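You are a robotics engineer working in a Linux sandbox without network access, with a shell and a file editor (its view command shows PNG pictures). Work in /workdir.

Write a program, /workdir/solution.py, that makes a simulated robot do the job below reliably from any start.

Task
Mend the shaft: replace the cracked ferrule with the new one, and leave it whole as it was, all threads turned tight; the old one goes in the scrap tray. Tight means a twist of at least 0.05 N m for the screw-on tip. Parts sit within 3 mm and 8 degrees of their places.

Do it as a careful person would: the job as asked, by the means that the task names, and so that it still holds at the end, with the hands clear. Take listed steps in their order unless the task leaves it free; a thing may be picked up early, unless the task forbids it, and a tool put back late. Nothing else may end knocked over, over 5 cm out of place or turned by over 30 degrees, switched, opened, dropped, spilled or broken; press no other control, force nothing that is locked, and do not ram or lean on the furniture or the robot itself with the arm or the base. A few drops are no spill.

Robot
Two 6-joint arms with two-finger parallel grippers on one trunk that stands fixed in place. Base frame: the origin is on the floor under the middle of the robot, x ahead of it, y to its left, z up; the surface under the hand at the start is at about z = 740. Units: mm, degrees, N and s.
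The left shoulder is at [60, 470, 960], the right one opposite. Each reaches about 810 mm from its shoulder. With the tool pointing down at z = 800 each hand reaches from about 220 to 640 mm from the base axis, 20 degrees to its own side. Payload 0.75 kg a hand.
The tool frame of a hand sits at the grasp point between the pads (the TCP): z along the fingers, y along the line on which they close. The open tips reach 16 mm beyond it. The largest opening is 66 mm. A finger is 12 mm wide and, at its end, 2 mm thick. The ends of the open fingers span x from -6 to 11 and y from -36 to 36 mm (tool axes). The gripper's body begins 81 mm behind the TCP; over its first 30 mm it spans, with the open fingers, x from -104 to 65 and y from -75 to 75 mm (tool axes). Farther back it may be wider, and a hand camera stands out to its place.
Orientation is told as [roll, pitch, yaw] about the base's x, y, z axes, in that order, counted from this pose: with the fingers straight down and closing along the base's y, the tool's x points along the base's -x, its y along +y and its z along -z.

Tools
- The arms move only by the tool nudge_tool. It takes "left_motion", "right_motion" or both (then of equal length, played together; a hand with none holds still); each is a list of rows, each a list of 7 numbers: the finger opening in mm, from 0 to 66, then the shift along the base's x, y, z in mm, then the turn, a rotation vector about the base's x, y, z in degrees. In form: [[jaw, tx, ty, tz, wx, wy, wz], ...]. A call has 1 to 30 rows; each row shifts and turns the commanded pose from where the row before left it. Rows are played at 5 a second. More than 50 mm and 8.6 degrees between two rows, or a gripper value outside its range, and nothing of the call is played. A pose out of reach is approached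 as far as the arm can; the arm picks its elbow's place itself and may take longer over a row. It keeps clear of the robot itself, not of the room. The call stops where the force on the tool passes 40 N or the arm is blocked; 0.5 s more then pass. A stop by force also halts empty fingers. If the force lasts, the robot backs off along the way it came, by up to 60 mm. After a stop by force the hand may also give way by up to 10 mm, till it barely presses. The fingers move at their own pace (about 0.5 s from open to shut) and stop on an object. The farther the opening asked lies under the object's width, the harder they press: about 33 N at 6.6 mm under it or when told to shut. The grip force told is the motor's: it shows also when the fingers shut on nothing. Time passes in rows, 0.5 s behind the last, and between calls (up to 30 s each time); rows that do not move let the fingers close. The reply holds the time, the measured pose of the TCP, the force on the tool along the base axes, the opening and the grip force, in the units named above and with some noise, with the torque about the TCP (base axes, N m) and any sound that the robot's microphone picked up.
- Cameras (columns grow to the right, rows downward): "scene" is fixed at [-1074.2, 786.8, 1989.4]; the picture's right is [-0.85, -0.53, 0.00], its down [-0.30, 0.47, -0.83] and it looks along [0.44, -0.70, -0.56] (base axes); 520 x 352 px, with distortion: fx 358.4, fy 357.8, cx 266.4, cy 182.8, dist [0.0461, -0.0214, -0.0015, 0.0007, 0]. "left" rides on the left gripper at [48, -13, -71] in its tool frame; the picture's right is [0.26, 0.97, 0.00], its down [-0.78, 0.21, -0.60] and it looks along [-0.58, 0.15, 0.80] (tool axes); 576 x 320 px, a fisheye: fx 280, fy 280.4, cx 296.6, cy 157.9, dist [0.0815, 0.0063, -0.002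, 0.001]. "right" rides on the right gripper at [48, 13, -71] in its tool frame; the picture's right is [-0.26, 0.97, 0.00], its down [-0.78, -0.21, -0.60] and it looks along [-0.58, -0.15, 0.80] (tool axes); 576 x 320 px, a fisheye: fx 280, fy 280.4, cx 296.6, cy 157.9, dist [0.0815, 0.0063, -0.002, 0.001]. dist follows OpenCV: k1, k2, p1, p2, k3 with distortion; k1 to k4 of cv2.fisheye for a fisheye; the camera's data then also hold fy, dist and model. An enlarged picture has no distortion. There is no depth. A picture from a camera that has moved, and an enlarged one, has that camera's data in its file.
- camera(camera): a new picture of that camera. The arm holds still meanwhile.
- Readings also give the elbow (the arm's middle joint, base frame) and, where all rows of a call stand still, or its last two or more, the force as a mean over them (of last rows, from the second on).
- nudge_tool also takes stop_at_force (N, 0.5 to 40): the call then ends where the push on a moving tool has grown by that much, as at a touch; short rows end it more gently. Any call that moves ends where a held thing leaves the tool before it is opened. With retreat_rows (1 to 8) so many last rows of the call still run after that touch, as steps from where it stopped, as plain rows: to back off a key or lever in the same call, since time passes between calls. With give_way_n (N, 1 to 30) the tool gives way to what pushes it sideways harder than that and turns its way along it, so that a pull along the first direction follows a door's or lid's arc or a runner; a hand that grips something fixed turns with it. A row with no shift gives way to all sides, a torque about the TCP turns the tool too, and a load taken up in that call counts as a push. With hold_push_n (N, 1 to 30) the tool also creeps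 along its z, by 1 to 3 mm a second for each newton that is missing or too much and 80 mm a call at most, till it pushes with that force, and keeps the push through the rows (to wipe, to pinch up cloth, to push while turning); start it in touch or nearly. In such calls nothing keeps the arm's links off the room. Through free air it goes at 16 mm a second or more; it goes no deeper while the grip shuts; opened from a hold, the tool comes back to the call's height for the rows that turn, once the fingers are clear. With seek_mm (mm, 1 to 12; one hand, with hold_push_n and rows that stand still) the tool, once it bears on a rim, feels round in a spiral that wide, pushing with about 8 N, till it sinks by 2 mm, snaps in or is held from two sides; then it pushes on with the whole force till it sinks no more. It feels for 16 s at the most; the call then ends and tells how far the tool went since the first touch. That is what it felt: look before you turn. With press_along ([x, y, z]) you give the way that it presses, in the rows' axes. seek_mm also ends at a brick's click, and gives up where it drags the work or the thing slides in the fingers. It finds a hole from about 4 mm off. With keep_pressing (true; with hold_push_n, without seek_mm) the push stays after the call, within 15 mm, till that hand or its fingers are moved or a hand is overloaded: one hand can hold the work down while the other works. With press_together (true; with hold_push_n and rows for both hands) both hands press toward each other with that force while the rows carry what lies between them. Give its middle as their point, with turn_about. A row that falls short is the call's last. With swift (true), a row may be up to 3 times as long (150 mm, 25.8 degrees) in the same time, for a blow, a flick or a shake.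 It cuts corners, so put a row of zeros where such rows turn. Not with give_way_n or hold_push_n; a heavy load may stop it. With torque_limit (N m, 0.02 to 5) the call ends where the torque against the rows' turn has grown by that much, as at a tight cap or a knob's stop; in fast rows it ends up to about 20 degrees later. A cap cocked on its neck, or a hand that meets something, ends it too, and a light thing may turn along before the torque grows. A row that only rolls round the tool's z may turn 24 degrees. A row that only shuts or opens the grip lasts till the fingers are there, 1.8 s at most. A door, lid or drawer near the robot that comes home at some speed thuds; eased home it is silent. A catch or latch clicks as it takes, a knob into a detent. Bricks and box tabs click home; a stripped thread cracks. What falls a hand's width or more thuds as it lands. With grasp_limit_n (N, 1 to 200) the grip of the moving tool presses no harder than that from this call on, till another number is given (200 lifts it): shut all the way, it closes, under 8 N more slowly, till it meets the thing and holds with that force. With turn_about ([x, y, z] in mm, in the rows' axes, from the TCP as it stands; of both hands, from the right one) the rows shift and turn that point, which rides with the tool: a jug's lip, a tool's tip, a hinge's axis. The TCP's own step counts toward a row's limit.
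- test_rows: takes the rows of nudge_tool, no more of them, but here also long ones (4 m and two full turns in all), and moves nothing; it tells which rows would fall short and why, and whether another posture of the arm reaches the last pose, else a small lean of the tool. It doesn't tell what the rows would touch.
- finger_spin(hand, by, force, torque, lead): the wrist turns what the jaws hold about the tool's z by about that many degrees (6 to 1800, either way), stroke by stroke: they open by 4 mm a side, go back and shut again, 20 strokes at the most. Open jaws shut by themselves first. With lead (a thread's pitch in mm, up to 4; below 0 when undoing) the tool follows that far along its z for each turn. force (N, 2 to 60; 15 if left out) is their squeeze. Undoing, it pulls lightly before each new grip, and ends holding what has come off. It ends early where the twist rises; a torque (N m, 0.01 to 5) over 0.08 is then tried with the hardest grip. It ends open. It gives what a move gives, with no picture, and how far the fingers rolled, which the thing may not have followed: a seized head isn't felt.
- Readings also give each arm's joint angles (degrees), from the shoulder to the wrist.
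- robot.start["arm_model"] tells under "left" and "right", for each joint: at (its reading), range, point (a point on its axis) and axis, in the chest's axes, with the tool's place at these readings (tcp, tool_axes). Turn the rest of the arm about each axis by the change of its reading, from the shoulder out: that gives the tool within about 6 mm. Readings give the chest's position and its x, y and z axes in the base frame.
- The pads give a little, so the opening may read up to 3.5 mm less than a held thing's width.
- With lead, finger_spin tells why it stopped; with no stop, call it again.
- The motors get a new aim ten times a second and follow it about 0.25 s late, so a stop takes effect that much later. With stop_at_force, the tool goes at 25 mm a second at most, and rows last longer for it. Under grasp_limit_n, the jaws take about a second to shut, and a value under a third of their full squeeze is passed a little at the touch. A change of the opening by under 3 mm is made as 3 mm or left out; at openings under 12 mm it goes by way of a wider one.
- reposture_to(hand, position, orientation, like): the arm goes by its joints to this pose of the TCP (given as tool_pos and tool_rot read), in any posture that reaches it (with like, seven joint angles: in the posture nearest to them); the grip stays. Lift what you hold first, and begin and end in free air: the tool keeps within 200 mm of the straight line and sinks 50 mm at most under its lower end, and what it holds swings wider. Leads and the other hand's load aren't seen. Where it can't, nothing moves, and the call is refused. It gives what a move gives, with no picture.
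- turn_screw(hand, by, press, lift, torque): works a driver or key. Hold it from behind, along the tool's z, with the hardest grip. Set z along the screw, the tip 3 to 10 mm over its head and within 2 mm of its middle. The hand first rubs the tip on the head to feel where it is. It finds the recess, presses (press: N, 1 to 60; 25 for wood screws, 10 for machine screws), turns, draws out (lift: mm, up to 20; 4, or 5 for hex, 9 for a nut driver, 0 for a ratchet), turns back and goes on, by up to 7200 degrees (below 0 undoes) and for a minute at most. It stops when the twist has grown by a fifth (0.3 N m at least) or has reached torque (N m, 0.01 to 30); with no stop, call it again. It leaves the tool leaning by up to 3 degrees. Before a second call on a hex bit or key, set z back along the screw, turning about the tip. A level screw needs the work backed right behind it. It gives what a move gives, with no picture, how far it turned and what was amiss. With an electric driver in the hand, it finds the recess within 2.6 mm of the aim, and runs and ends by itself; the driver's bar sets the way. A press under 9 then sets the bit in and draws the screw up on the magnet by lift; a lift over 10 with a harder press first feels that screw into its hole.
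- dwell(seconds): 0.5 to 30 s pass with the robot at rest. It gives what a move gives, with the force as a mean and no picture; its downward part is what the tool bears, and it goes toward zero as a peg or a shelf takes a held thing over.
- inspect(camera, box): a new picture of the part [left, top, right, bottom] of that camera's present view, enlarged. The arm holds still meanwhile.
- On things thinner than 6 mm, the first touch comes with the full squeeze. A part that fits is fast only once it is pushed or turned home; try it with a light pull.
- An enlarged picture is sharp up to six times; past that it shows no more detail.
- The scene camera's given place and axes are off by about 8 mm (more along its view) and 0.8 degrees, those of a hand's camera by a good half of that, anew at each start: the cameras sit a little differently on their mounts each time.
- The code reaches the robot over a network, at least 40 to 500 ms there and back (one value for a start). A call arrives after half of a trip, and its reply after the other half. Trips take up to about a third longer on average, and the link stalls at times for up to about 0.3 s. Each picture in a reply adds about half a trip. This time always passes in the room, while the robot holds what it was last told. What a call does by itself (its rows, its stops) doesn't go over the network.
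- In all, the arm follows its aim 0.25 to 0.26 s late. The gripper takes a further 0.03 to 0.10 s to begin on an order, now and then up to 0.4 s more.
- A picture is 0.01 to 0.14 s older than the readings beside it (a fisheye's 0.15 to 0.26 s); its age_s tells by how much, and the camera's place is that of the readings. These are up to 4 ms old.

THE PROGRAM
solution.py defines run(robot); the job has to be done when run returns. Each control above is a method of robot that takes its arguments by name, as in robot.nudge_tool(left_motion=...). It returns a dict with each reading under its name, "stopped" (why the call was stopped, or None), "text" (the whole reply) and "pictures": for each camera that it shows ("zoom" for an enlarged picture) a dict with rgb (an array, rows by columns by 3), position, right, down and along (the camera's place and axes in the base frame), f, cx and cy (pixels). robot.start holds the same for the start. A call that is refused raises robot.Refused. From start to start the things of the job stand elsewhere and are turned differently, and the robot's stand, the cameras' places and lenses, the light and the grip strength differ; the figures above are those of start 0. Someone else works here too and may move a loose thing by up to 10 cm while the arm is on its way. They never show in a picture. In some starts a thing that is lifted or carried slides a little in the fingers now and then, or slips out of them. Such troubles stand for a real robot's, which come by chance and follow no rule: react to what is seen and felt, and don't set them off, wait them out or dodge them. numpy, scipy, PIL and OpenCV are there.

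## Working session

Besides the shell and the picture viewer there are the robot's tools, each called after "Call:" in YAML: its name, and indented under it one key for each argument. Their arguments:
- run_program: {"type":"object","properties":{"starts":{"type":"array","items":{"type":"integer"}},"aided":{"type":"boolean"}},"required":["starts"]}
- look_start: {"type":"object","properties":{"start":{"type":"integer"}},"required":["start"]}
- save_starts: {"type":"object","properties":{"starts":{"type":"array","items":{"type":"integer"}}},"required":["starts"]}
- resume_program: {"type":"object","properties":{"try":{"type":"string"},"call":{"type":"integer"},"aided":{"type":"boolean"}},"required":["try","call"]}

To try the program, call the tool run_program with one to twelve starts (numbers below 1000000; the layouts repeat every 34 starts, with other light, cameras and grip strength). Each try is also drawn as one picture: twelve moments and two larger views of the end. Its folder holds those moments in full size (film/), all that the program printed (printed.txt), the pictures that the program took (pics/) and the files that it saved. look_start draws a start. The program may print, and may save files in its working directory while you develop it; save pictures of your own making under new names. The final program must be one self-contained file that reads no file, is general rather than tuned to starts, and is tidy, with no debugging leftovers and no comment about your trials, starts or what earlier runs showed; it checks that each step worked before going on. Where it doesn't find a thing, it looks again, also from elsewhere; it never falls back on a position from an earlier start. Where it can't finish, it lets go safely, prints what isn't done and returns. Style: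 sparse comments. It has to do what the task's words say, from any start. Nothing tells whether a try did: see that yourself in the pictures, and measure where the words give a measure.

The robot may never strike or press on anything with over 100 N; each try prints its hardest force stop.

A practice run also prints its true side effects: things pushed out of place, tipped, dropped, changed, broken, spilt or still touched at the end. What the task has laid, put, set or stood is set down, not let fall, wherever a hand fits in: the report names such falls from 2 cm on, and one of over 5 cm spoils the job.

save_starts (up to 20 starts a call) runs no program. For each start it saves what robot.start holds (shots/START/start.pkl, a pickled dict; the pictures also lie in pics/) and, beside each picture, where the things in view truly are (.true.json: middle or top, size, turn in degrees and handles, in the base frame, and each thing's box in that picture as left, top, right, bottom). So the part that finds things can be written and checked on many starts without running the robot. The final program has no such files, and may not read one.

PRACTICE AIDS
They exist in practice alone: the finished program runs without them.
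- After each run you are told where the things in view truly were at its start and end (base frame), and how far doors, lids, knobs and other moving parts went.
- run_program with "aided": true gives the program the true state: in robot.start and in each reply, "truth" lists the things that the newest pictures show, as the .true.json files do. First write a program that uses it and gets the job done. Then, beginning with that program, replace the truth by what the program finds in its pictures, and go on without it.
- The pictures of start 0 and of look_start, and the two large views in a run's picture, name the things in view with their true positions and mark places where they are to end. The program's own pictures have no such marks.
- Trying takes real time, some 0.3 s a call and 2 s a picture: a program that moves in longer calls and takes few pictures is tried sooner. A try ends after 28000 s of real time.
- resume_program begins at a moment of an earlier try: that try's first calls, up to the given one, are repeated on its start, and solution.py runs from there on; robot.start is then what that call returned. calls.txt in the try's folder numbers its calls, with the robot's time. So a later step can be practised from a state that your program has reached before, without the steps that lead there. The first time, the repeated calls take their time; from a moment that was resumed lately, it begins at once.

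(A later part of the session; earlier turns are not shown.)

```bash
cd /workdir && wc -l src/*.py dev/dbg.py && cat src/10_math.py src/20_vision.py
```

```text
  120 src/10_math.py
  217 src/20_vision.py
  119 src/25_bench.py
   93 src/27_parts.py
  256 src/30_arm.py
  149 src/35_plan.py
  653 src/40_job.py
   95 dev/dbg.py
 1702 total
"""Replace the cracked ferrule of a cue shaft that stands in a clamp block.

All poses are 4x4 matrices in mm; angles are in degrees. The arms read some
millimetres and degrees off, so each hand is calibrated on its own fingertips
and on the clamp block, and every grip and fit is steered by its camera.
"""
from contextlib import suppress
from itertools import cycle

import cv2
import numpy as np
from scipy.optimize import least_squares
from scipy.spatial.transform import Rotation

TABLE = 740.0
RADIUS = 6.5
FINGERTIP = 16.0
BLOCK = (47.6, 74.1, 26.5)
TRAY = (110.0, 90.0, 24.0)
TRAY_FLOOR = 4.0
STUD_TOP = 114.0
PITCH = 0.8
LEAFLET_WIDTH = 420.0
DECK_FRONT, DECK_TOP = 160.0, 915.0
BENCH_DEPTH = 270.0  # the free room behind the clamp block

# Hues, as redness and blueness against the green mat.
MAT, STEEL, WHITE, WOOD = (-0.04, -0.03), (0.15, 0.17), (0.18, 0.12), (0.27, -0.08)
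BRASS, BLUE = (0.22, -0.28), (-0.22, 0.41)

UP = np.array([0.0, 0.0, 1.0])
DOWNWARD = np.diag([-1.0, 1.0, -1.0])


class Trouble(Exception):
    """A step that could not be done."""


# ---------------------------------------------------------------- geometry

def norm(v):
    return float(np.linalg.norm(v))


def unit(v):
    return v / np.maximum(np.linalg.norm(v, axis=-1, keepdims=True), 1e-9)


def wrap(angle):
    return (angle + 180.0) % 360.0 - 180.0


def bearing(v):
    return float(np.degrees(np.arctan2(v[1], v[0])))


def turn(vector):
    return cv2.Rodrigues(np.radians(np.asarray(vector, float)))[0]


def turn_vector(matrix):
    return np.degrees(cv2.Rodrigues(np.ascontiguousarray(matrix))[0].ravel())


def frame(position=(0, 0, 0), axes=None):
    pose = np.eye(4)
    pose[:3, 3] = position
    if axes is not None:
        pose[:3, :3] = axes
    return pose


def twist(x):
    return frame(x[:3], turn(x[3:6]))


def untwist(pose):
    return np.r_[pose[:3, 3], turn_vector(pose[:3, :3])]


def inverse(pose):
    return frame(-pose[:3, :3].T @ pose[:3, 3], pose[:3, :3].T)


def carry(pose, points):
    return np.asarray(points, float) @ pose[:3, :3].T + pose[:3, 3]


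def raised(pose, height):
    return frame((0, 0, height)) @ pose


def blend(a, b, share):
    swing = turn_vector(b[:3, :3] @ a[:3, :3].T)
    return frame(a[:3, 3] + share * (b[:3, 3] - a[:3, 3]), turn(share * swing) @ a[:3, :3])


def attitude(yaw, lean):
    """Tool axes with the fingers leaning from straight down toward the bearing yaw."""
    return turn((0, 0, yaw)) @ turn((0, -lean, 0)) @ DOWNWARD


def height_of(tool):
    """The fingertips' height over the table."""
    return float(carry(tool, (0, 0, FINGERTIP))[2] - TABLE)


def yaw_of(tool):
    return wrap(bearing(tool[:, 1]) - 90)


def lean_of(held):
    """The lean of the tool at which a thing with this pose in it stands upright."""
    return float(np.degrees(np.arctan2(-held[0, 2], -held[2, 2])))


def tilt_of(pose):
    return float(np.degrees(np.arccos(np.clip(pose[2, 2], -1, 1))))


# ---------------------------------------------------------------- pictures

class Shot:
    """A hand camera's picture and the pose of the eye that took it."""

    def __init__(self, picture, eye):
        self.rgb = np.asarray(picture["rgb"])[..., :3].astype(np.float32)
        self.smooth = cv2.GaussianBlur(self.rgb, (0, 0), 1.0)
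        self.focal = np.array([picture["f"], picture.get("fy", picture["f"])])
        self.centre = np.array([picture["cx"], picture["cy"]])
        self.bend = np.array(picture["dist"]) if picture.get("model") == "fisheye" else None
        self.size = np.array(self.rgb.shape[1::-1])
        self.clear = np.ones(self.rgb.shape[:2], np.uint8)
        self.eye = eye

    def _bent(self, angle):
        return angle * (1 + sum(k * angle ** (2 * i + 2) for i, k in enumerate(self.bend[:4])))

    def project(self, points):
        flat, depth = points[..., :2], points[..., 2:]
        if self.bend is None:
            return flat / np.maximum(depth, 1.0) * self.focal + self.centre
        spread = np.maximum(np.linalg.norm(flat, axis=-1, keepdims=True), 1e-9)
        return flat / spread * self._bent(np.arctan2(spread, depth)) * self.focal + self.centre

    def ray(self, pixels):
        flat = (np.asarray(pixels, float) - self.centre) / self.focal
        if self.bend is None:
            return unit(np.concatenate([flat, np.ones_like(flat[..., :1])], -1))
        angles = np.linspace(0, 1.5, 300)
        angle = np.interp(np.linalg.norm(flat, axis=-1, keepdims=True), self._bent(angles), angles)
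        return np.concatenate([unit(flat) * np.sin(angle), np.cos(angle)], -1)

    def shows(self, pixels):
        inside = ((pixels > 2) & (pixels < self.size - 3)).all(-1)
        at = np.clip(pixels, 0, self.size - 1).astype(int)
        return inside & (self.clear[at[..., 1], at[..., 0]] > 0)

    def colours(self, pixels):
        grid = np.asarray(pixels, np.float32)
        rows = grid.reshape(-1, grid.shape[-2], 2)
        found = cv2.remap(self.smooth, rows, None, cv2.INTER_LINEAR, borderMode=cv2.BORDER_REPLICATE)
        return found.reshape(*grid.shape[:-1], 3)

    def pixels(self, points):
        return self.project(carry(inverse(self.eye), points))

    def tones(self, points, mat):
        """Redness, blueness and lightness at these points, against the mat's colour."""
        red, green, blue = np.moveaxis(np.log((self.colours(self.pixels(points)) + 4) / (mat + 4)), -1, 0)
        return np.stack([red - green, blue - green, green], -1).astype(np.float32)

    def mat_colour(self):
        red, green, blue = np.moveaxis(self.smooth, 2, 0)
        greens = self.smooth[(green ** 2 > 1.22 * red * blue) & (green > np.maximum(red, 45)) & (green > blue)]
        return np.median(greens, 0) if len(greens) > 3000 else None

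    def cover(self, points, margin):
        outline = cv2.convexHull(np.clip(self.pixels(points), -9000, 9000).astype(np.int32))
        cv2.fillConvexPoly(self.clear, outline, 0)
        cv2.polylines(self.clear, [outline], True, 0, 2 * margin + 1)


# A model maps the eye's place in the thing's frame to its visible edges: rows of point and tangent.

def line(a, b, count):
    points = np.linspace(a, b, count + 2)[1:-1]
    return np.c_[points, np.tile(unit(np.subtract(b, a, dtype=float)), (count, 1))]


def arc(centre, radius, middle, half, count):
    angle = np.radians(middle + np.linspace(-half, half, count, endpoint=half < 180))
    cos, sin, zero = np.cos(angle), np.sin(angle), np.zeros(count)
    return np.c_[np.c_[cos, sin, zero] * radius + centre, -sin, cos, zero]


def flanks(eye, radius, low, high, count):
    spread = np.degrees(np.arccos(min(1.0, radius / max(norm(eye[:2]), 1e-6))))
    feet = arc((0, 0, 0), radius, bearing(eye), spread, 2)[:, :3]
    return np.vstack([line(foot + low * UP, foot + high * UP, count) for foot in feet])


def unhidden(edges, eye, radius, low, high):
    """The edges that an upright cylinder on the z axis does not hide."""
    start = edges[:, :3]
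    way = eye - start
    square = (way[:, :2] ** 2).sum(1)
    middle = -(start[:, :2] * way[:, :2]).sum(1) / square
    spare = middle ** 2 - ((start[:, :2] ** 2).sum(1) - radius ** 2) / square
    half = np.sqrt(np.maximum(spare, 0))
    ends = start[:, 2] + np.clip([middle - half, middle + half], 0, 1) * way[:, 2]
    hidden = (spare > 0) & (middle + half > 0) & (ends.max(0) > low) & (ends.min(0) < high)
    return edges[~hidden]


def finger_edges(gap):
    edges = []
    for side in (-1, 1):
        near = np.array([8.64, side * gap / 2, FINGERTIP])
        far = np.array([-1.2, side * (gap / 2 - 0.15), FINGERTIP - 0.5])
        outer = near + (0, side * 1.78, -0.45)
        edges += [line(near, far, 20), line(near, outer, 4),
                  line(far, far + 22 * np.array([-0.358, side * 0.1, -1]), 20),
                  line(outer, outer + 18 * np.array([0.222, side * 0.4, -1]), 20)]
    return np.vstack(edges)


def finger_hulls(gap):
    """Convex pieces of the two fingers, each given by cross-sections: z, then the ranges of x and y."""
    pieces = [[(16, -1.2, 8.7, -0.1, 1.8), (-32, -18.5, 19.8, 1.0, 22)],
              [(-30, -18, 20, 1.0, 22), (-42, -23, 28, 1.5, 25), (-54, -25, 30, 2, 26), (-62, -23, 26, 2, 26)],
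              [(-60, -21, 22, 2, 26), (-81, -21, 22, 2, 26)]]
    return [np.array([(x, side * (gap / 2 + y), z) for z, *span in piece for x in span[:2] for y in span[2:]])
            for piece in pieces for side in (-1, 1)]


def block_edges(eye, level):
    """The clamp block and the shaft, built up to this level; the frame lies on the table under the shaft."""
    toward = bearing(eye)
    corners = np.array([[23.8, 37.05, 24.95], [23.8, -37.05, 24.95],
                        [-23.8, -37.05, 24.95], [-23.8, 37.05, 24.95]])
    flat = [arc((x, y, 26.25), 3.5, 0, 180, 18) for x in (-15, 15) for y in (-29.05, 29.05)]
    for a, b in zip(corners, np.roll(corners, 1, 0)):
        if (eye - a)[:2] @ (a + b)[:2] < 0:
            flat.append(line(a, b, 24))
    edges = [unhidden(np.vstack(flat), eye, RADIUS + 0.8, 25, 120), flanks(eye, 6.53, 38, 79, 16),
             arc((0, 0, 25.8), 10.95, toward, 80, 30), arc((0, 0, 28.95), 6.6, toward, 65, 14)]
    edges += [arc(UP * seam, RADIUS, toward, 65, 14) for seam in (80, 100, 108) if seam <= level]
    if level > 80:
        edges.append(flanks(eye, RADIUS, 81, min(level, 108) - 1, 12))
    else:
        edges.append(flanks(eye, 4.0, 88, 98, 6))
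    if level < STUD_TOP:
        edges.append(flanks(eye, 2.5, max(level, 102), 112, 6))
    return np.vstack(edges)


def on_picture(shot, model, pose):
    edges = model(inverse(pose)[:3, 3])
    points = edges[:, :3]
    pixels = shot.project(carry(pose, points))
    along = unit(shot.project(carry(pose, points + 0.05 * edges[:, 3:])) - pixels)
    return points, pixels, along[:, ::-1] * (-1, 1)


def edge_peaks(shot, pixels, normals, reach):
    """Offsets along the normals, and the strength of the colour edge at each (0 where none)."""
    steps = np.arange(-reach - 2, reach + 2.1, 0.5)
    across = pixels[:, None] + steps[None, :, None] * normals[:, None]
    sideways = (normals[:, ::-1] * (-1.5, 1.5))[:, None]
    before, middle, after = (shot.colours(across + k * sideways) for k in (-1, 0, 1))
    slope = np.linalg.norm(np.gradient(before + middle + after, axis=1), axis=2) / 1.5
    skew = np.linalg.norm(after - before, axis=2) / 3
    left, peak, right = slope[:, :-4], slope[:, 2:-2], slope[:, 4:]
    is_peak = (peak >= slope[:, 1:-3]) & (peak > slope[:, 3:-1]) & (peak > 1.6) & (skew[:, 2:-2] < 0.5 * peak)
    shift = np.clip(0.5 * (left - right) / np.minimum(left - 2 * peak + right, -1e-6), -0.5, 0.5)
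    return steps[2:-2] + shift, np.where(is_peak, peak, 0.0)


def fit_edges(shot, model, pose, leeway, reaches=(10, 6, 3, 2), anchor=None):
    """Refine a thing's pose in the camera; gives it and the share of its edges that were found.

    leeway is how far the pose may be from anchor, along and about the thing's own axes.
    """
    anchor = pose if anchor is None else anchor
    stiffness = 1.0 / np.square(leeway)
    support = 0.0
    for reach in reaches:
        points, pixels, normals = on_picture(shot, model, pose)
        seen = shot.shows(pixels)
        if seen.sum() < 16:
            return pose, 0.0
        points, pixels, normals = points[seen], pixels[seen], normals[seen]
        offsets, strength = edge_peaks(shot, pixels, normals, reach)
        slopes = np.stack([((shot.project(carry(pose @ twist(step), points)) - pixels) * normals).sum(1)
                           for step in 0.02 * np.eye(6)], 1) / 0.02
        drift = untwist(inverse(anchor) @ pose)
        merit = strength / (strength + 4.0)
        rows, change = np.arange(len(points)), np.zeros(6)
        for width in np.geomspace(reach, max(0.7, reach / 4), 6):
            misses = offsets - (slopes @ change)[:, None]
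            weights = merit / (1 + (misses / width) ** 2) ** 2
            best = weights.argmax(1)
            weighted = slopes.T * weights[rows, best] / max(1.0, width)
            change = np.linalg.solve(weighted @ slopes + np.diag(stiffness),
                                     weighted @ offsets[rows, best] - stiffness * drift)
        pose = pose @ twist(change)
        support = float(((abs(offsets - (slopes @ change)[:, None]) < 1.2) & (strength > 0)).any(1).mean())
    return pose, support


def search_edges(shot, model, poses, reach, keep=1, shrink=3):
    """Slide each guessed pose over the picture by up to reach pixels; gives the best few, moved there."""
    small = cv2.resize(shot.rgb, None, fx=1 / shrink, fy=1 / shrink, interpolation=cv2.INTER_AREA)
    down, right = np.gradient(cv2.GaussianBlur(small, (0, 0), 0.7), axis=(0, 1))
    field = ((right + 1j * down) ** 2).sum(2)
    field *= cv2.resize(shot.clear, small.shape[1::-1], interpolation=cv2.INTER_NEAREST) / (abs(field) + 40)
    span = int(reach / shrink) + 1
    side = 2 * span + 1
    field = np.pad(field, side).astype(np.complex64)
    found = []
    for pose in poses:
        _, pixels, normals = on_picture(shot, model, pose)
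        corners = np.round((pixels + 0.5) / shrink - 0.5).astype(int) + side - span
        total = np.zeros((side, side), np.float32)
        for (u, v), normal in zip(corners, ((normals @ (1, -1j)) ** 2).astype(np.complex64)):
            if 0 <= u <= field.shape[1] - side and 0 <= v <= field.shape[0] - side:
                total += (field[v:v + side, u:u + side] * normal).real
        for _ in range(keep):
            v, u = np.unravel_index(total.argmax(), total.shape)
            middle = pixels.mean(0)
            old, new = shot.ray(middle), shot.ray(middle + shrink * (np.array([u, v]) - span))
            found.append((total[v, u] / len(pixels), frame(axes=turn(np.degrees(np.cross(old, new)))) @ pose))
            total[max(v - 3, 0):v + 4, max(u - 3, 0):u + 4] = -1e9
    return [pose for _, pose in sorted(found, key=lambda item: -item[0])[:keep]]
```

```bash
cd /workdir && cat src/25_bench.py src/27_parts.py
```

```text
# ---------------------------------------------------------------- the bench from above

CELL = 1.5
GRID = np.dstack(np.mgrid[170:720:CELL, -420:520:CELL])


def plane(height):
    return np.dstack([GRID, np.full(GRID.shape[:2], TABLE + height)])


def likeness(tones, hue, width):
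    return np.exp(-(np.square(tones[..., :2] - np.float32(hue)).sum(-1) / width ** 2) ** 2)


def disc(outer, inner=-1.0):
    span = np.arange(-int(outer / CELL), int(outer / CELL) + 1) * CELL
    radius = np.hypot(*np.meshgrid(span, span))
    return ((radius <= outer) & (radius > inner)).astype(np.uint8)


def peaks(score, count, apart):
    """The best cells of a map, as (score, index)."""
    score, found = score.copy(), []
    for _ in range(count):
        cell = np.unravel_index(score.argmax(), score.shape)
        found.append((float(score[cell]), cell))
        score[np.linalg.norm(GRID - GRID[cell], axis=2) < apart] = -np.inf
    return found


class TopView:
    """Pictures laid onto a level plane over the table."""

    def __init__(self, shots, height):
        cells = plane(height)
        self.layers = []
        for shot in shots:
            mat = shot.mat_colour()
            weight = shot.shows(shot.pixels(cells)) * (300 / np.linalg.norm(cells - shot.eye[:3, 3], axis=2)) ** 6
            self.layers.append((shot.tones(cells, 128 if mat is None else mat), weight * (mat is not None)))
        self.weight = sum(weight for _, weight in self.layers) + 1e-12
        self.seen = (self.weight > 1e-6).astype(np.float32)
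        self.tones = sum(tones * (weight / self.weight)[..., None] for tones, weight in self.layers).astype(np.float32)
        self.mat = self.seen * likeness(self.tones, MAT, 0.15)
        self.grey = self.seen * likeness(self.tones, (0.18, 0.14), 0.12)

    def rectangle(self, inside, size):
        """For each cell, how well a rectangle of this kind, lying on the mat, fits there, and its yaw."""
        span = np.arange(-56, 57) * CELL
        offsets = np.dstack(np.meshgrid(span, span, indexing="ij"))
        yaws, scores = np.arange(-90, 90, 7.5), []
        for yaw in yaws:
            outside = (abs(offsets @ turn(UP * yaw)[:2, :2]) - np.divide(size, 2)).max(2)
            score = 1.0
            for layer, kernel in ((inside, outside < 0), (self.mat, (outside > 2) & (outside < 12))):
                kernel = kernel / kernel.sum()
                score = score * cv2.filter2D(layer, -1, kernel) / np.maximum(cv2.filter2D(self.seen, -1, kernel), 0.8)
            scores.append(score)
        return np.max(scores, 0), yaws[np.argmax(scores, 0)]

    def tray(self):
        steel = self.seen * likeness(self.tones, STEEL, 0.11) * (self.tones[..., 2] < 0.33)
        score, yaw = self.rectangle(steel, TRAY[:2])
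        (best, cell), = peaks(score, 1, 0)
        return best, frame((*GRID[cell], TABLE), turn(UP * yaw[cell]))

    def leaflet(self):
        """The middle of the leaflet's foot, x pointing behind it, and how far it may reach to each side."""
        paper = self.grey * (self.tones[..., 2] > 0.1) > 0.4
        behind = cv2.filter2D(self.mat, -1, np.ones((45, 1)) / 45, anchor=(0, 0))
        foot = GRID[np.roll(paper, -2, 0) & np.roll(self.mat > 0.5, 2, 0) & (behind < 0.12)]
        best = foot[:0]
        for yaw in np.arange(-45, 45.1, 1.0):
            local = foot @ turn(UP * yaw)[:2, :2]
            counts = np.convolve(np.histogram(local[:, 0], np.arange(0, 900))[0], np.ones(7), "same")
            if counts.max() > len(best):
                best, axes = local[abs(local[:, 0] - counts.argmax() - 0.5) <= 3.5], turn(UP * yaw)
        if len(best) < 280:
            return None
        low, high = np.percentile(best[:, 1], (1, 99))
        middle = axes @ (np.median(best[:, 0]), (low + high) / 2, TABLE)
        return frame(middle, axes), max(LEAFLET_WIDTH - (high - low) / 2, LEAFLET_WIDTH / 2)

    def room(self):
        """Each cell's distance from anything that is not bare mat."""
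        bare = (cv2.GaussianBlur(self.mat, (0, 0), 1.5) > 0.6).astype(np.uint8)
        return cv2.distanceTransform(np.pad(bare, 1), cv2.DIST_L2, 5)[1:-1, 1:-1] * CELL

    def bounds(self):
        """The cells within the mat's outline."""
        inside = np.zeros(GRID.shape[:2], np.uint8)
        return cv2.fillConvexPoly(inside, cv2.convexHull(np.argwhere(self.room().T > 6).astype(np.int32)), 1)

    def specks(self, hue):
        """How much each cell looks like a small thing of this hue."""
        total = 0.0
        for tones, weight in self.layers:
            scaled = np.clip(tones * (250, 250, 70) + 128, 0, 255).astype(np.uint8)
            odd = np.linalg.norm(scaled.astype(np.float32) - cv2.medianBlur(scaled, 25), axis=2)
            odd = cv2.GaussianBlur(np.minimum(odd, 50) * (weight > 0), (0, 0), 2.0)
            ring = disc(20, 16)
            lone = odd - 0.3 * cv2.dilate(odd, ring) - 0.7 * cv2.filter2D(odd, -1, ring / ring.sum())
            alike = cv2.GaussianBlur(likeness(tones, hue, 0.14 + 0.4 * norm(np.subtract(hue, WHITE))), (0, 0), 2.0)
            total = total + cv2.dilate(np.maximum(lone, 0) * (0.2 + alike), disc(4)) * weight / self.weight
        return total


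def sight_shaft(shot, near=None):
    """The likeliest place of a grey block with a blue tip over it, as (score, pose)."""
    low, high = TopView([shot], 25), TopView([shot], 118)
    score, yaw = low.rectangle(low.grey, BLOCK[:2])
    if near is not None:
        score *= np.linalg.norm(GRID - near[:2, 3], axis=2) < 60
    blue = (high.tones[..., 1] - high.tones[..., 0] > 0.25) * high.seen
    blue = cv2.dilate(cv2.blur(blue, (6, 6)), disc(15))
    (best, cell), = peaks(score * (0.4 + 0.6 * blue), 1, 0)
    return best, frame((*GRID[cell], TABLE), turn(UP * yaw[cell]))


# ---------------------------------------------------------------- parts

class Part:
    """A loose part of the shaft. Its frame lies at its middle, with z along its axis."""

    def __init__(self, name, seat, height, bore, hue):
        self.name, self.seat, self.half, self.bore, self.hue = name, seat, height / 2, bore, hue
        self.domed = hue == BLUE
        self.cracked = "cracked" in name
        self.pose, self.mounted = None, False

    def edges(self, eye):
        toward, end = bearing(eye), 1 if eye[2] > 0 else -1
        aslant = norm(eye[:2]) / norm(eye)
        radius = RADIUS + 0.035  # outlines show a little wide
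        rims = (0.3 - self.half, self.half - (1.8 if self.domed else 0.3))
        far, near = rims[::end]
        dome_shows = self.domed and end > 0
        bevel = 0.0 if dome_shows else 0.15
        edges = [arc(UP * near, radius, toward + 180, 90, 26),
                 arc(UP * (near + end * bevel), radius - bevel, toward, 80, 16)]
        if aslant < 0.96 and not dome_shows:
            edges.append(arc(UP * end * (self.half - 0.6), self.bore, toward + 180, 180 if aslant < 0.75 else 110, 20))
        if aslant > 0.12:
            edges += [flanks(eye, radius, *rims, int(2 + 2.2 * self.half * aslant)),
                      arc(UP * far, radius, toward, 70, 18)]
            if self.domed:
                edges.append(arc(UP * 0.65, radius, toward, 70, 14))
        return np.vstack(edges)

    def edges_on_stud(self, eye):
        return self.edges(eye) if self.domed else unhidden(self.edges(eye), eye, 2.7, 0, 30)

    def outline(self, pose, margin=0.0):
        return carry(pose, np.vstack([arc(UP * end * (self.half + margin), RADIUS + margin, 0, 180, 12)[:, :3]
                                      for end in (-1, 1)]))

    def depth(self, axes):
        """How far its lowest point lies under its middle."""
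        return self.half * abs(axes[2, 2]) + RADIUS * norm(axes[:2, 2])

    def foot(self):
        return self.pose[2, 3] - self.depth(self.pose) - TABLE

    def rests(self):
        """The ways in which it can stand or lie."""
        lying = [turn(UP * yaw) @ turn((0, 90, 0)) for yaw in range(0, 360 if self.domed else 180, 12)]
        return [np.eye(3)] + [turn((0, 180, 0))] * self.domed + lying

    def side_tones(self, shot, pose, mat):
        toward = bearing(carry(inverse(pose), shot.eye[:3, 3]))
        side = np.stack([arc(UP * z, RADIUS, toward, 68, 61)[:, :3] for z in np.linspace(-0.7, 0.7, 15) * self.half])
        return shot.tones(carry(pose, side), mat)

    def has_colour(self, shot, pose, mat):
        facing = unit(carry(inverse(pose), shot.eye[:3, 3]))[2]
        if self.hue != BRASS and (facing if self.domed else abs(facing)) > 0.6:  # a brass end glares
            end = arc(UP * np.sign(facing) * (self.half - self.domed), 5.5, 0, 180, 30)[None, :, :3]
            tones = shot.tones(carry(pose, end), mat)
        else:
            tones = self.side_tones(shot, pose, mat)[10:14, 15:-15]
        return self.hue == min((BLUE, BRASS, WHITE, MAT, WOOD), key=lambda hue: norm(np.median(tones, (0, 1))[:2] - hue))

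    def shows_crack(self, shot, pose, mat):
        lightness = np.pad(self.side_tones(shot, pose, mat)[..., 2], ((0, 0), (10, 10)), "edge")
        return np.median(cv2.morphologyEx(lightness, cv2.MORPH_BLACKHAT, np.ones((1, 11), np.uint8)).max(1)) > 0.18

    def is_like(self, shot, pose, mat):
        cracked = self.hue == WHITE and self.shows_crack(shot, pose, mat)
        return self.has_colour(shot, pose, mat) and cracked == self.cracked

    def find(self, shot, guesses, reach):
        """Fits, as (support, pose), within reach mm of poses guessed on the bench; the best first."""
        back = inverse(shot.eye)
        scale = shot.focal[0] / norm(carry(back, guesses[0][:3, 3]))
        fits = []
        for slid in search_edges(shot, self.edges, [back @ guess for guess in guesses], reach * scale,
                                 keep=min(2 * len(guesses), 6), shrink=int(np.clip(scale / 2.5, 1, 4))):
            slid = shot.eye @ slid
            axes = levelled(slid[:3, :3])
            leeway = (6, 6, 6, 0.05 if abs(axes[2, 2]) > 0.5 else 8, 0.05, 0.05)
            seen, support = fit_edges(shot, self.edges, back @ frame(slid[:3, 3], axes), leeway)
            pose = shot.eye @ seen
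            fits.append((support, frame(pose[:3, 3], levelled(pose[:3, :3]))))
        return sorted(fits, key=lambda fit: -fit[0])


def levelled(axes):
    """The nearest way of standing or lying."""
    tilt = 90 * round(tilt_of(axes) / 90)
    return turn(UP * bearing(axes[:, 2]) * (tilt == 90)) @ turn((0, tilt, 0))
```

```bash
cd /workdir && cat src/30_arm.py src/35_plan.py
```

```text
# ---------------------------------------------------------------- arms

LINKS = np.array([[0, 0, 0], [59.55, 0, 300], [0, 0, 200], [0, 0, 100], [0, 0, 104.7], [0, 0, 95.0]])
JOINT_LOW = np.array([-60, -60, 27, -120, 14, -170.0])
JOINT_HIGH = np.array([120, 67, 150, 120, 122, 170.0])
SAG = np.array([0.0, 1.1, 0.45, 0.0, 0.1, 0.0])
FRICTION = np.array([0.12, 0.72, 0.3, 0.08, 0.1, 0.15])


class Arm:
    """One arm: its calibration, its camera, and moves that allow for the joints' friction."""

    def __init__(self, robot, side):
        self.robot, self.side = robot, side
        self.sign = 1 if side == "left" else -1
        self.shoulder = np.array(robot.start["arm_model"][side]["point"][1]) + robot.start["chest position"]
        self.errors, self.sightings = np.zeros(9), []
        self.trim = np.zeros(6)
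        self.jaw, self.load, self.held = 66.0, None, None
        self.note(robot.start)
        self.command = self.chain(self.joints)[0]
        picture = robot.start["pictures"][side]
        self.lens = Shot(picture, None)
        axes = turn(turn_vector(self.command[:3, :3].T @ np.c_[picture["right"], picture["down"], picture["along"]]))
        self.mount = frame(carry(inverse(self.command), picture["position"]), axes)

    def chain(self, joints):
        """The tool's pose and Jacobian by the drawing."""
        axes, place, pivots, hinges = np.eye(3), self.shoulder, [], []
        for index, (angle, link) in enumerate(zip(joints, LINKS)):
            hinge = np.array([0.0, 1.0, 0.0]) if index in (1, 2, 4) else -self.sign * UP
            pivots.append(place)
            hinges.append(axes @ hinge)
            axes = axes @ turn(hinge * angle)
            place = place + axes @ link
        hinges = np.array(hinges)
        return frame(place, axes), np.vstack([np.radians(np.cross(hinges, place - pivots)).T, hinges.T])

    def pose_at(self, joints, errors=None):
        errors = self.errors if errors is None else errors
        return frame(errors[6:]) @ self.chain(joints + errors[:6])[0]

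    def joints_for(self, pose, spare=0.0):
        """The readings at which the tool truly has this pose, or None where it is out of reach."""
        wrist = pose[:3, 3] - pose[:3, 2] * LINKS[4:, 2].sum() - self.shoulder - self.errors[6:]
        upper, fore, span = norm(LINKS[1]), LINKS[2:4, 2].sum(), norm(wrist)
        if not 150 < span < upper + fore:
            return None
        kink = np.degrees(np.arctan2(LINKS[1, 0], LINKS[1, 2]))
        lift = np.degrees(np.arccos((upper ** 2 + span ** 2 - fore ** 2) / (2 * upper * span)))
        shoulder = np.degrees(np.arctan2(norm(wrist[:2]), wrist[2])) - lift - kink
        elbow = np.degrees(np.arccos((span ** 2 - upper ** 2 - fore ** 2) / (2 * upper * fore))) + kink
        rest = (turn(UP * bearing(wrist)) @ turn((0, shoulder + elbow, 0))).T @ pose[:3, :3]
        joints = np.array([-self.sign * bearing(wrist), shoulder, elbow, -self.sign * bearing(rest[:, 2]),
                           tilt_of(rest), -self.sign * bearing(rest[2] * (-1, 1, 0))]) - self.errors[:6]
        return joints if ((joints > JOINT_LOW + spare) & (joints < JOINT_HIGH - spare)).all() else None

    @property
    def pose(self):
        return self.pose_at(self.joints)

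    @property
    def eye(self):
        return self.pose @ self.mount

    @property
    def height(self):
        return height_of(self.pose)

    def note(self, reply):
        """Take in a reply; the tool's position sharpens the coarser joint readings."""
        joints = np.delete(np.array(reply[self.side + "_joint angles"], float), 2)
        pose, jacobian = self.chain(joints)
        slopes = jacobian[:3]
        miss = np.array(reply[self.side + "_tool_pos"]) - pose[:3, 3]
        self.joints = joints + slopes.T @ np.linalg.solve(slopes @ slopes.T + 2 * np.eye(3), miss)
        self.gap = float(reply[self.side + "_finger_gap"])
        self.force = np.array(reply.get(self.side + "_mean force", reply[self.side + "_ft_force"]), float)
        self.reply = reply

    def burden(self, joints):
        """The shoulder's sag and friction grow with the hand's reach."""
        reach = norm((carry(self.chain(joints)[0], -100 * UP) - self.shoulder)[:2])
        return np.array([1, reach / 500, 1, 1, 1, 1])

    def aim(self, joints, way=0.0):
        """The motor aims that bring the joints here, each coming the given way (-1 to 1)."""
        return joints - self.trim + (way * FRICTION - SAG) * self.burden(joints)

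    def sync(self):
        """Give the arm an outright command, so that the rows count from a known pose."""
        self.trim = np.zeros(6)
        pose = self.chain(self.aim(self.joints))[0]
        position = np.round(pose[:3, 3], 1)
        angles = np.round(Rotation.from_matrix(pose[:3, :3] @ DOWNWARD).as_euler("xyz", degrees=True), 1)
        with suppress(self.robot.Refused):
            self.note(self.robot.reposture_to(hand=self.side, position=position.tolist(), orientation=angles.tolist(),
                                              like=self.reply[self.side + "_joint angles"]))
            self.command = frame(position, Rotation.from_euler("xyz", angles, degrees=True).as_matrix() @ DOWNWARD)

    def play(self, aims, **options):
        """Send motor aims (joint angles), one to a row; None keeps the last aim."""
        rows, poses, last = [], [], self.command
        for aim in aims:
            goal = last if aim is None else self.chain(aim)[0]
            count = 2
            while count > 1:
                shift, swing = goal[:3, 3] - last[:3, 3], turn_vector(goal[:3, :3] @ last[:3, :3].T)
                rolls = norm(shift) < 0.1 and norm(np.cross(swing, last[:3, 2])) < 0.05
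                count = int(max(norm(shift) / 49, norm(swing) / (23 if rolls else 8.5))) + 1
                shift, swing = np.round(shift / count, 1), np.round(swing / count, 2)
                last = frame(last[:3, 3] + shift, turn(swing) @ last[:3, :3])
                rows.append([float(v) for v in (self.jaw, *shift, *swing)])
                poses.append(last)
        for first in range(0, len(rows), 30):
            batch = rows[first:first + 30]
            self.note(self.robot.nudge_tool(**{self.side + "_motion": batch}, **options))
            self.command = poses[first + len(batch) - 1]
            stop = self.reply["stopped"] or "out of reach" in self.reply["text"] and "it fell short"
            if stop:
                self.command = self.chain(self.aim(self.joints))[0]
            if self.load and self.gap < 6:
                lost, self.load = self.load, None
                raise Trouble("the %s slipped out of the fingers" % lost.name)
            if stop:
                raise Trouble("the %s arm stopped: %s" % (self.side, stop))

    def follow(self, path, rest=1, free=True):
        """Bring the joints along a path, each aim led by the joint's sag and friction."""
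        start = self.joints
        ways = np.tanh(np.diff([start] + path, axis=0) * len(path) / 0.04)
        self.play([self.aim(start, ways[0]), *map(self.aim, path, ways)] + [None] * rest)
        if free:
            if abs(self.force[2]) > 12 or norm(self.miss(self.pose_at(path[-1]))) > 25:
                raise Trouble("something is in the %s arm's way" % self.side)
            self.trim = np.clip(self.trim + 0.35 * np.clip(self.joints - path[-1], -1, 1), -2.5, 2.5)

    def glide(self, goal, pace=25.0, **options):
        """Move the tool in a straight line, by pace mm a row at most."""
        start = self.pose
        swing = norm(turn_vector(goal[:3, :3] @ start[:3, :3].T))
        count = int(max(norm(goal[:3, 3] - start[:3, 3]) / pace, swing / 7.0)) + 1
        path = [self.joints_for(blend(start, goal, (k + 1) / count)) for k in range(count)]
        if path[-1] is None:
            raise Trouble("a place is out of the %s arm's reach" % self.side)
        self.follow([joints for joints in path if joints is not None], **options)

    def travel(self, goal):
        """Go a long way: the tool in a straight line, turning as the joints would have it."""
        start, end = self.joints, self.joints_for(goal)
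        if end is None:
            raise Trouble("a place is out of the %s arm's reach" % self.side)
        origin = self.pose[:3, 3]
        count = int(max(norm(goal[:3, 3] - origin) / 25, abs(end - start).max() / 7)) + 2
        path = []
        for share in np.arange(1, count + 1) / count:
            joints = start + share * (end - start)
            straight = self.joints_for(frame(origin + share * (goal[:3, 3] - origin), self.pose_at(joints)[:3, :3]))
            path.append(joints if straight is None or abs(straight - joints).max() > 25 else straight)
        self.follow(path, rest=2)

    def outward(self, point):
        return bearing(np.asarray(point)[:2] - self.shoulder[:2])

    def viewpoints(self, point, height, swing, least):
        """Poses with the fingertips at this height whose camera looks down at the point, the steepest first."""
        for lean in range(least, 50, 4):
            axes = attitude(self.outward(point) + swing, lean)
            sight = axes @ (-0.25, 0.0, 1.0)
            place = UP * (TABLE + height) - axes[:, 2] * FINGERTIP
            eye = place + axes @ self.mount[:3, 3]
            pose = frame(place + point - eye - sight * (point[2] - eye[2]) / sight[2], axes)
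            if self.joints_for(pose, 4) is not None:
                yield pose

    def viewpoint(self, point, height, swing, least):
        for share in (1, 0.5, 0.25, 0):
            for pose in self.viewpoints(point, height, share * swing, least):
                return pose
        raise Trouble("a place is out of the %s arm's sight" % self.side)

    def retire(self):
        self.travel(frame(self.shoulder + (220, -50 * self.sign, 100), DOWNWARD))

    def miss(self, goal):
        tip = (0, 0, FINGERTIP)
        return carry(goal, tip) - carry(self.pose, tip)

    def settle(self, goal, across, upright, tries=20):
        for _ in range(tries):
            miss = self.miss(goal)
            swing = norm(turn_vector(goal[:3, :3] @ self.pose[:3, :3].T))
            if norm(miss[:2]) < across and abs(miss[2]) < upright and swing < 1.3:
                return True
            self.glide(goal, 8)
        return False

    def set_jaw(self, opening, **options):
        self.jaw = float(opening)
        self.play([None], **options)

    def resistance(self):
        """The torque against a clockwise turn of the hand."""
        return -float(self.reply[self.side + "_moment"] @ self.chain(self.joints)[0][:3, 2])

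    def _shot(self, picture):
        shot = Shot(picture, self.eye)
        for hull in finger_hulls(self.gap):
            shot.cover(carry(self.pose, hull), 4)
        return shot

    def look(self):
        shot = self._shot(self.robot.camera(camera=self.side)["pictures"][self.side])
        if self.load:
            shot.cover(self.load.outline(self.pose @ self.held, 1), 2)
        return shot

    def zoom(self, points, margin=8):
        """An enlarged picture that holds these points (base frame)."""
        pixels = np.clip(self.lens.project(carry(inverse(self.eye), points)), 0, self.lens.size)
        low, high = pixels.min(0), pixels.max(0)
        half = float(np.clip((high - low).max() / 2 + margin, 46, self.lens.size[1] / 2))
        middle = np.clip((low + high) / 2, half, self.lens.size - half)
        box = [int(v) for v in (*(middle - half), *(middle + half))]
        return self._shot(self.robot.inspect(camera=self.side, box=box)["pictures"]["zoom"])

    def find_mount(self):
        """Place the camera on the hand by the outline of the fingers."""
        edges = finger_edges(self.gap)
        shot = self.zoom(carry(self.pose, edges[:, :3]), 16)
        shot.clear[:] = 1
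        given = inverse(self.mount)
        guesses = [frame(unit(given[:3, 3]) * depth) @ given for depth in range(-18, 19, 3)]
        fits = [fit_edges(shot, lambda eye: edges, frame(guess[:3, 3], given[:3, :3]), [9, 9, 9, 0.2, 0.2, 0.3],
                          (24, 14, 8, 4, 2), given)
                for guess in search_edges(shot, lambda eye: edges, guesses, 150, keep=3)]
        pose, support = max(fits, key=lambda fit: fit[1])
        if support > 0.7:
            self.mount = inverse(pose)
        return support > 0.7

    def calibrate(self, seen, block):
        """Refit the joints' offsets and the shoulder's place to the views of the block."""
        self.sightings = self.sightings[:4] + self.sightings[4:][-4:] + [(self.joints, seen)]
        top = frame((0, 0, 110))
        back = inverse(block @ top)

        def misses(errors):
            rows = [untwist(back @ self.pose_at(joints, errors) @ self.mount @ pose @ top) * (3, 3, 2, 5, 5, 5)
                    for joints, pose in self.sightings]
            rows[-1] *= (4, 4, 3, 1, 1, 1)
            return np.r_[np.ravel(rows), errors / (20, 1.2, 1.2, 2, 2, 2, 200, 200, 4)]

        self.errors = least_squares(misses, self.errors, x_scale="jac", method="lm", max_nfev=80).x


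# ---------------------------------------------------------------- planning

CRUISE = 155.0
GRIP_OPENING = 26.0
LEANS = (-35, 45)
YAWS = range(-180, 180, 15)
FINGER_BOXES = [(-1.2 - 0.36 * d, 8.7 + 0.23 * d, 14.8 + 0.42 * d, 16 - d, 22 - d) for d in range(6, 50, 6)]
BODY_BOXES = [(-25, 30, 39, -81, -32), (-22, 22, 76, -110, -81), (-112, -20, 24, -140, -94),
              (20, 70, 28, -95, -62), (-35, 35, 35, -230, -105)]
HAND_LOW = np.array([(x, -y, z) for x, _, y, z, _ in FINGER_BOXES + BODY_BOXES])
HAND_HIGH = np.array([(x, y, z) for _, x, y, _, z in FINGER_BOXES + BODY_BOXES])
HAND_CORNERS = np.array([np.where(pick, HAND_LOW, HAND_HIGH) for pick in np.ndindex(2, 2, 2)])


def aloft(tool):
    return raised(tool, max(0.0, CRUISE - height_of(tool)))


def backed(tool, height):
    """Raised, and drawn back as far as keeps the place in the camera's view."""
    lean = lean_of(inverse(tool))
    way = attitude(yaw_of(tool), lean - np.clip(lean, -20, 12))[:, 2]
    return frame(way * height / way[2]) @ tool


def rim(size):
    corners = np.array([(1, 1, 2), (1, -1, 2), (-1, -1, 2), (-1, 1, 2)]) * size / 2
    return np.vstack([np.linspace(a, b, 14, endpoint=False) for a, b in zip(corners, np.roll(corners, 1, 0))])


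def beyond(pose, size, points):
    """How far points lie outside a rectangle, seen from above."""
    return (abs(carry(inverse(pose), points)[..., :2]) - np.divide(size[:2], 2)).max(-1)


def cheapest(options):
    return min(options, key=lambda option: option[0], default=(np.inf, None))


def grip_pose(part, yaw, lean):
    """The tool's pose with the part between the ends of the pads."""
    standing = part.pose[2, 2] > 0.5
    across = np.interp(abs(lean), (0, 20), (0.8, 3.7)) if part.domed and standing else 3.7
    pose = frame(part.pose[:3, 3], attitude(yaw, lean)) @ frame((-across, 0, 2 - FINGERTIP))
    lowest = carry(pose, [(-1.2, 0, FINGERTIP), (8.6, 0, FINGERTIP)])[:, 2].min()
    return raised(pose, TABLE + part.foot() + (max(2.6, part.half - 3) if standing else 2.3) - lowest)


class Bench:
    """What stands on the bench, and the grips and placings that keep clear of it."""

    def __init__(self, parts):
        self.parts = parts
        self.block = self.tray = self.leaflet = self.room = self.mat = None

    def seat(self, part):
        return frame(carry(self.block, UP * (part.seat + part.half)))

    def in_tray(self, part):
        return self.tray is not None and beyond(self.tray, TRAY, part.pose[:3, 3]) < -3 and part.foot() < 10

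    def is_shaft(self, point):
        return norm(point[:2] - self.block[:2, 3]) < 4

    def obstacles(self, part, point):
        points = [carry(self.block, rim(BLOCK))]
        if not self.is_shaft(point):
            points += [carry(self.block, arc(UP * z, RADIUS + 1, 0, 180, 5)[:, :3]) for z in range(30, 127, 8)]
        if self.tray is not None:
            points.append(carry(self.tray, rim(TRAY)))
        points += [other.outline(other.pose) for other in self.parts
                   if other is not part and other.pose is not None and not other.mounted]
        return np.vstack(points)

    def clearance(self, points):
        """How far each point is from the robot's deck, the wall and the leaflet, which leans back from its foot."""
        x, _, z = np.moveaxis(points, -1, 0)
        room = np.minimum(self.block[0, 3] + BENCH_DEPTH - x, np.maximum(x - DECK_FRONT, z - DECK_TOP))
        if self.leaflet is None:
            return room
        x, y, z = np.moveaxis(carry(inverse(self.leaflet[0]), points), -1, 0)
        return np.minimum(room, np.maximum(0.59 * z - 0.81 * x - 6, abs(y) - self.leaflet[1]))

    def strain(self, arm, tool, obstacles):
        """The cost of a tool pose: high near obstacles and joint limits, infinite where it cannot be."""
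        joints = arm.joints_for(tool, 3)
        if joints is None or arm.joints_for(aloft(tool), 2) is None:
            return np.inf
        local = carry(inverse(tool), obstacles)[:, None]
        gap = np.linalg.norm(local - np.clip(local, HAND_LOW, HAND_HIGH), axis=2).min()
        corners = carry(tool, HAND_CORNERS)
        gap = min(gap, self.clearance(corners).min(), 2 * (corners[:, -len(BODY_BOXES):, 2].min() - TABLE))
        spare = np.minimum(joints - JOINT_LOW, JOINT_HIGH - joints)
        return 100 / gap + ((10, 10, 90, 10, 10, 10) / spare).sum() + abs(joints[5]) / 100 if gap > 1 else np.inf

    def placing(self, arm, part, held, point):
        """The best way, as (cost, tool pose), to set a held part down at a point, upright if it can be."""
        obstacles, options = self.obstacles(part, point), []
        for quarter in (0, 1, -1, 2):
            wanted = wrap(lean_of(held) + 90 * quarter)
            wrong = abs(quarter) if part.domed else quarter % 2
            lean = wanted if self.is_shaft(point) else np.clip(wanted, *LEANS)
            if abs(wanted - lean) > 16 or self.is_shaft(point) and (wrong or not -8 < lean < 36):
                continue
            for yaw in YAWS:
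                axes = attitude(yaw, lean)
                tool = frame(point + UP * part.depth(axes @ held[:3, :3]) - axes @ held[:3, 3], axes)
                options.append((self.strain(arm, tool, obstacles) + 100 * wrong + abs(wanted - lean), tool))
        return cheapest(options)

    def grip(self, arm, part, point, liked=10):
        """The best grip, as (cost, tool pose), that lets the part be set down at the point."""
        obstacles, options = self.obstacles(part, part.pose[:3, 3]), []
        along = bearing(part.pose[:, 2])
        groups = [YAWS] if abs(part.pose[2, 2]) > 0.5 else [[along], [along + 180]]
        for lean in {liked, *range(0 if part.pose[2, 2] > 0.5 else LEANS[0], LEANS[1] + 1, 5)}:
            for yaws in groups:
                tools = [grip_pose(part, yaw, lean) for yaw in yaws]
                cost, tool = cheapest([(self.strain(arm, tool, obstacles), tool) for tool in tools])
                if cost < np.inf:
                    cost += self.placing(arm, part, inverse(tool) @ part.pose, point)[0]
                    options.append((cost + abs(lean - liked) * (0.3 if part.domed else 0.1), tool))
        return cheapest(options)

    def spots(self, arms):
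        """Bare places on the mat within these arms' reach, the best first."""
        score = np.minimum(self.room, 40) - 0.1 * abs(np.linalg.norm(GRID - self.block[:2, 3], axis=2) - 110)
        score[self.room < 20] = -np.inf
        score += 0.3 * np.minimum(self.clearance(plane(0)), 70)
        for arm in arms:
            score -= 0.2 * np.maximum(abs(np.linalg.norm(GRID - arm.shoulder[:2], axis=2) - 440) - 80, 0)
        for part in self.parts:
            if part.pose is not None:
                score[np.linalg.norm(GRID - part.pose[:2, 3], axis=2) < 55] = -np.inf
        return [np.r_[GRID[cell], TABLE] for value, cell in peaks(score, 6, 30) if value > -np.inf]

    def stance(self, arm, tip):
        """The least lean at which the hand swings round the tip with a bent elbow; the swing's first and last yaw."""
        for elbow in (47, 37, 30):
            for lean in (0, 18, 24, 30):
                half = 60 if lean else 120
                yaws = arm.outward(tip.pose[:3, 3]) + np.linspace(-half, half, 5)
                tools = [grip_pose(tip, yaw, lean) for yaw in yaws]
                postures = [arm.joints_for(tool, 2) for tool in tools + [aloft(tool) for tool in tools]]
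                if all(joints is not None for joints in postures) and np.min(postures[:5], 0)[2] > elbow:
                    return lean, yaws[0], yaws[-1]
        raise Trouble("the shaft is out of reach")
```

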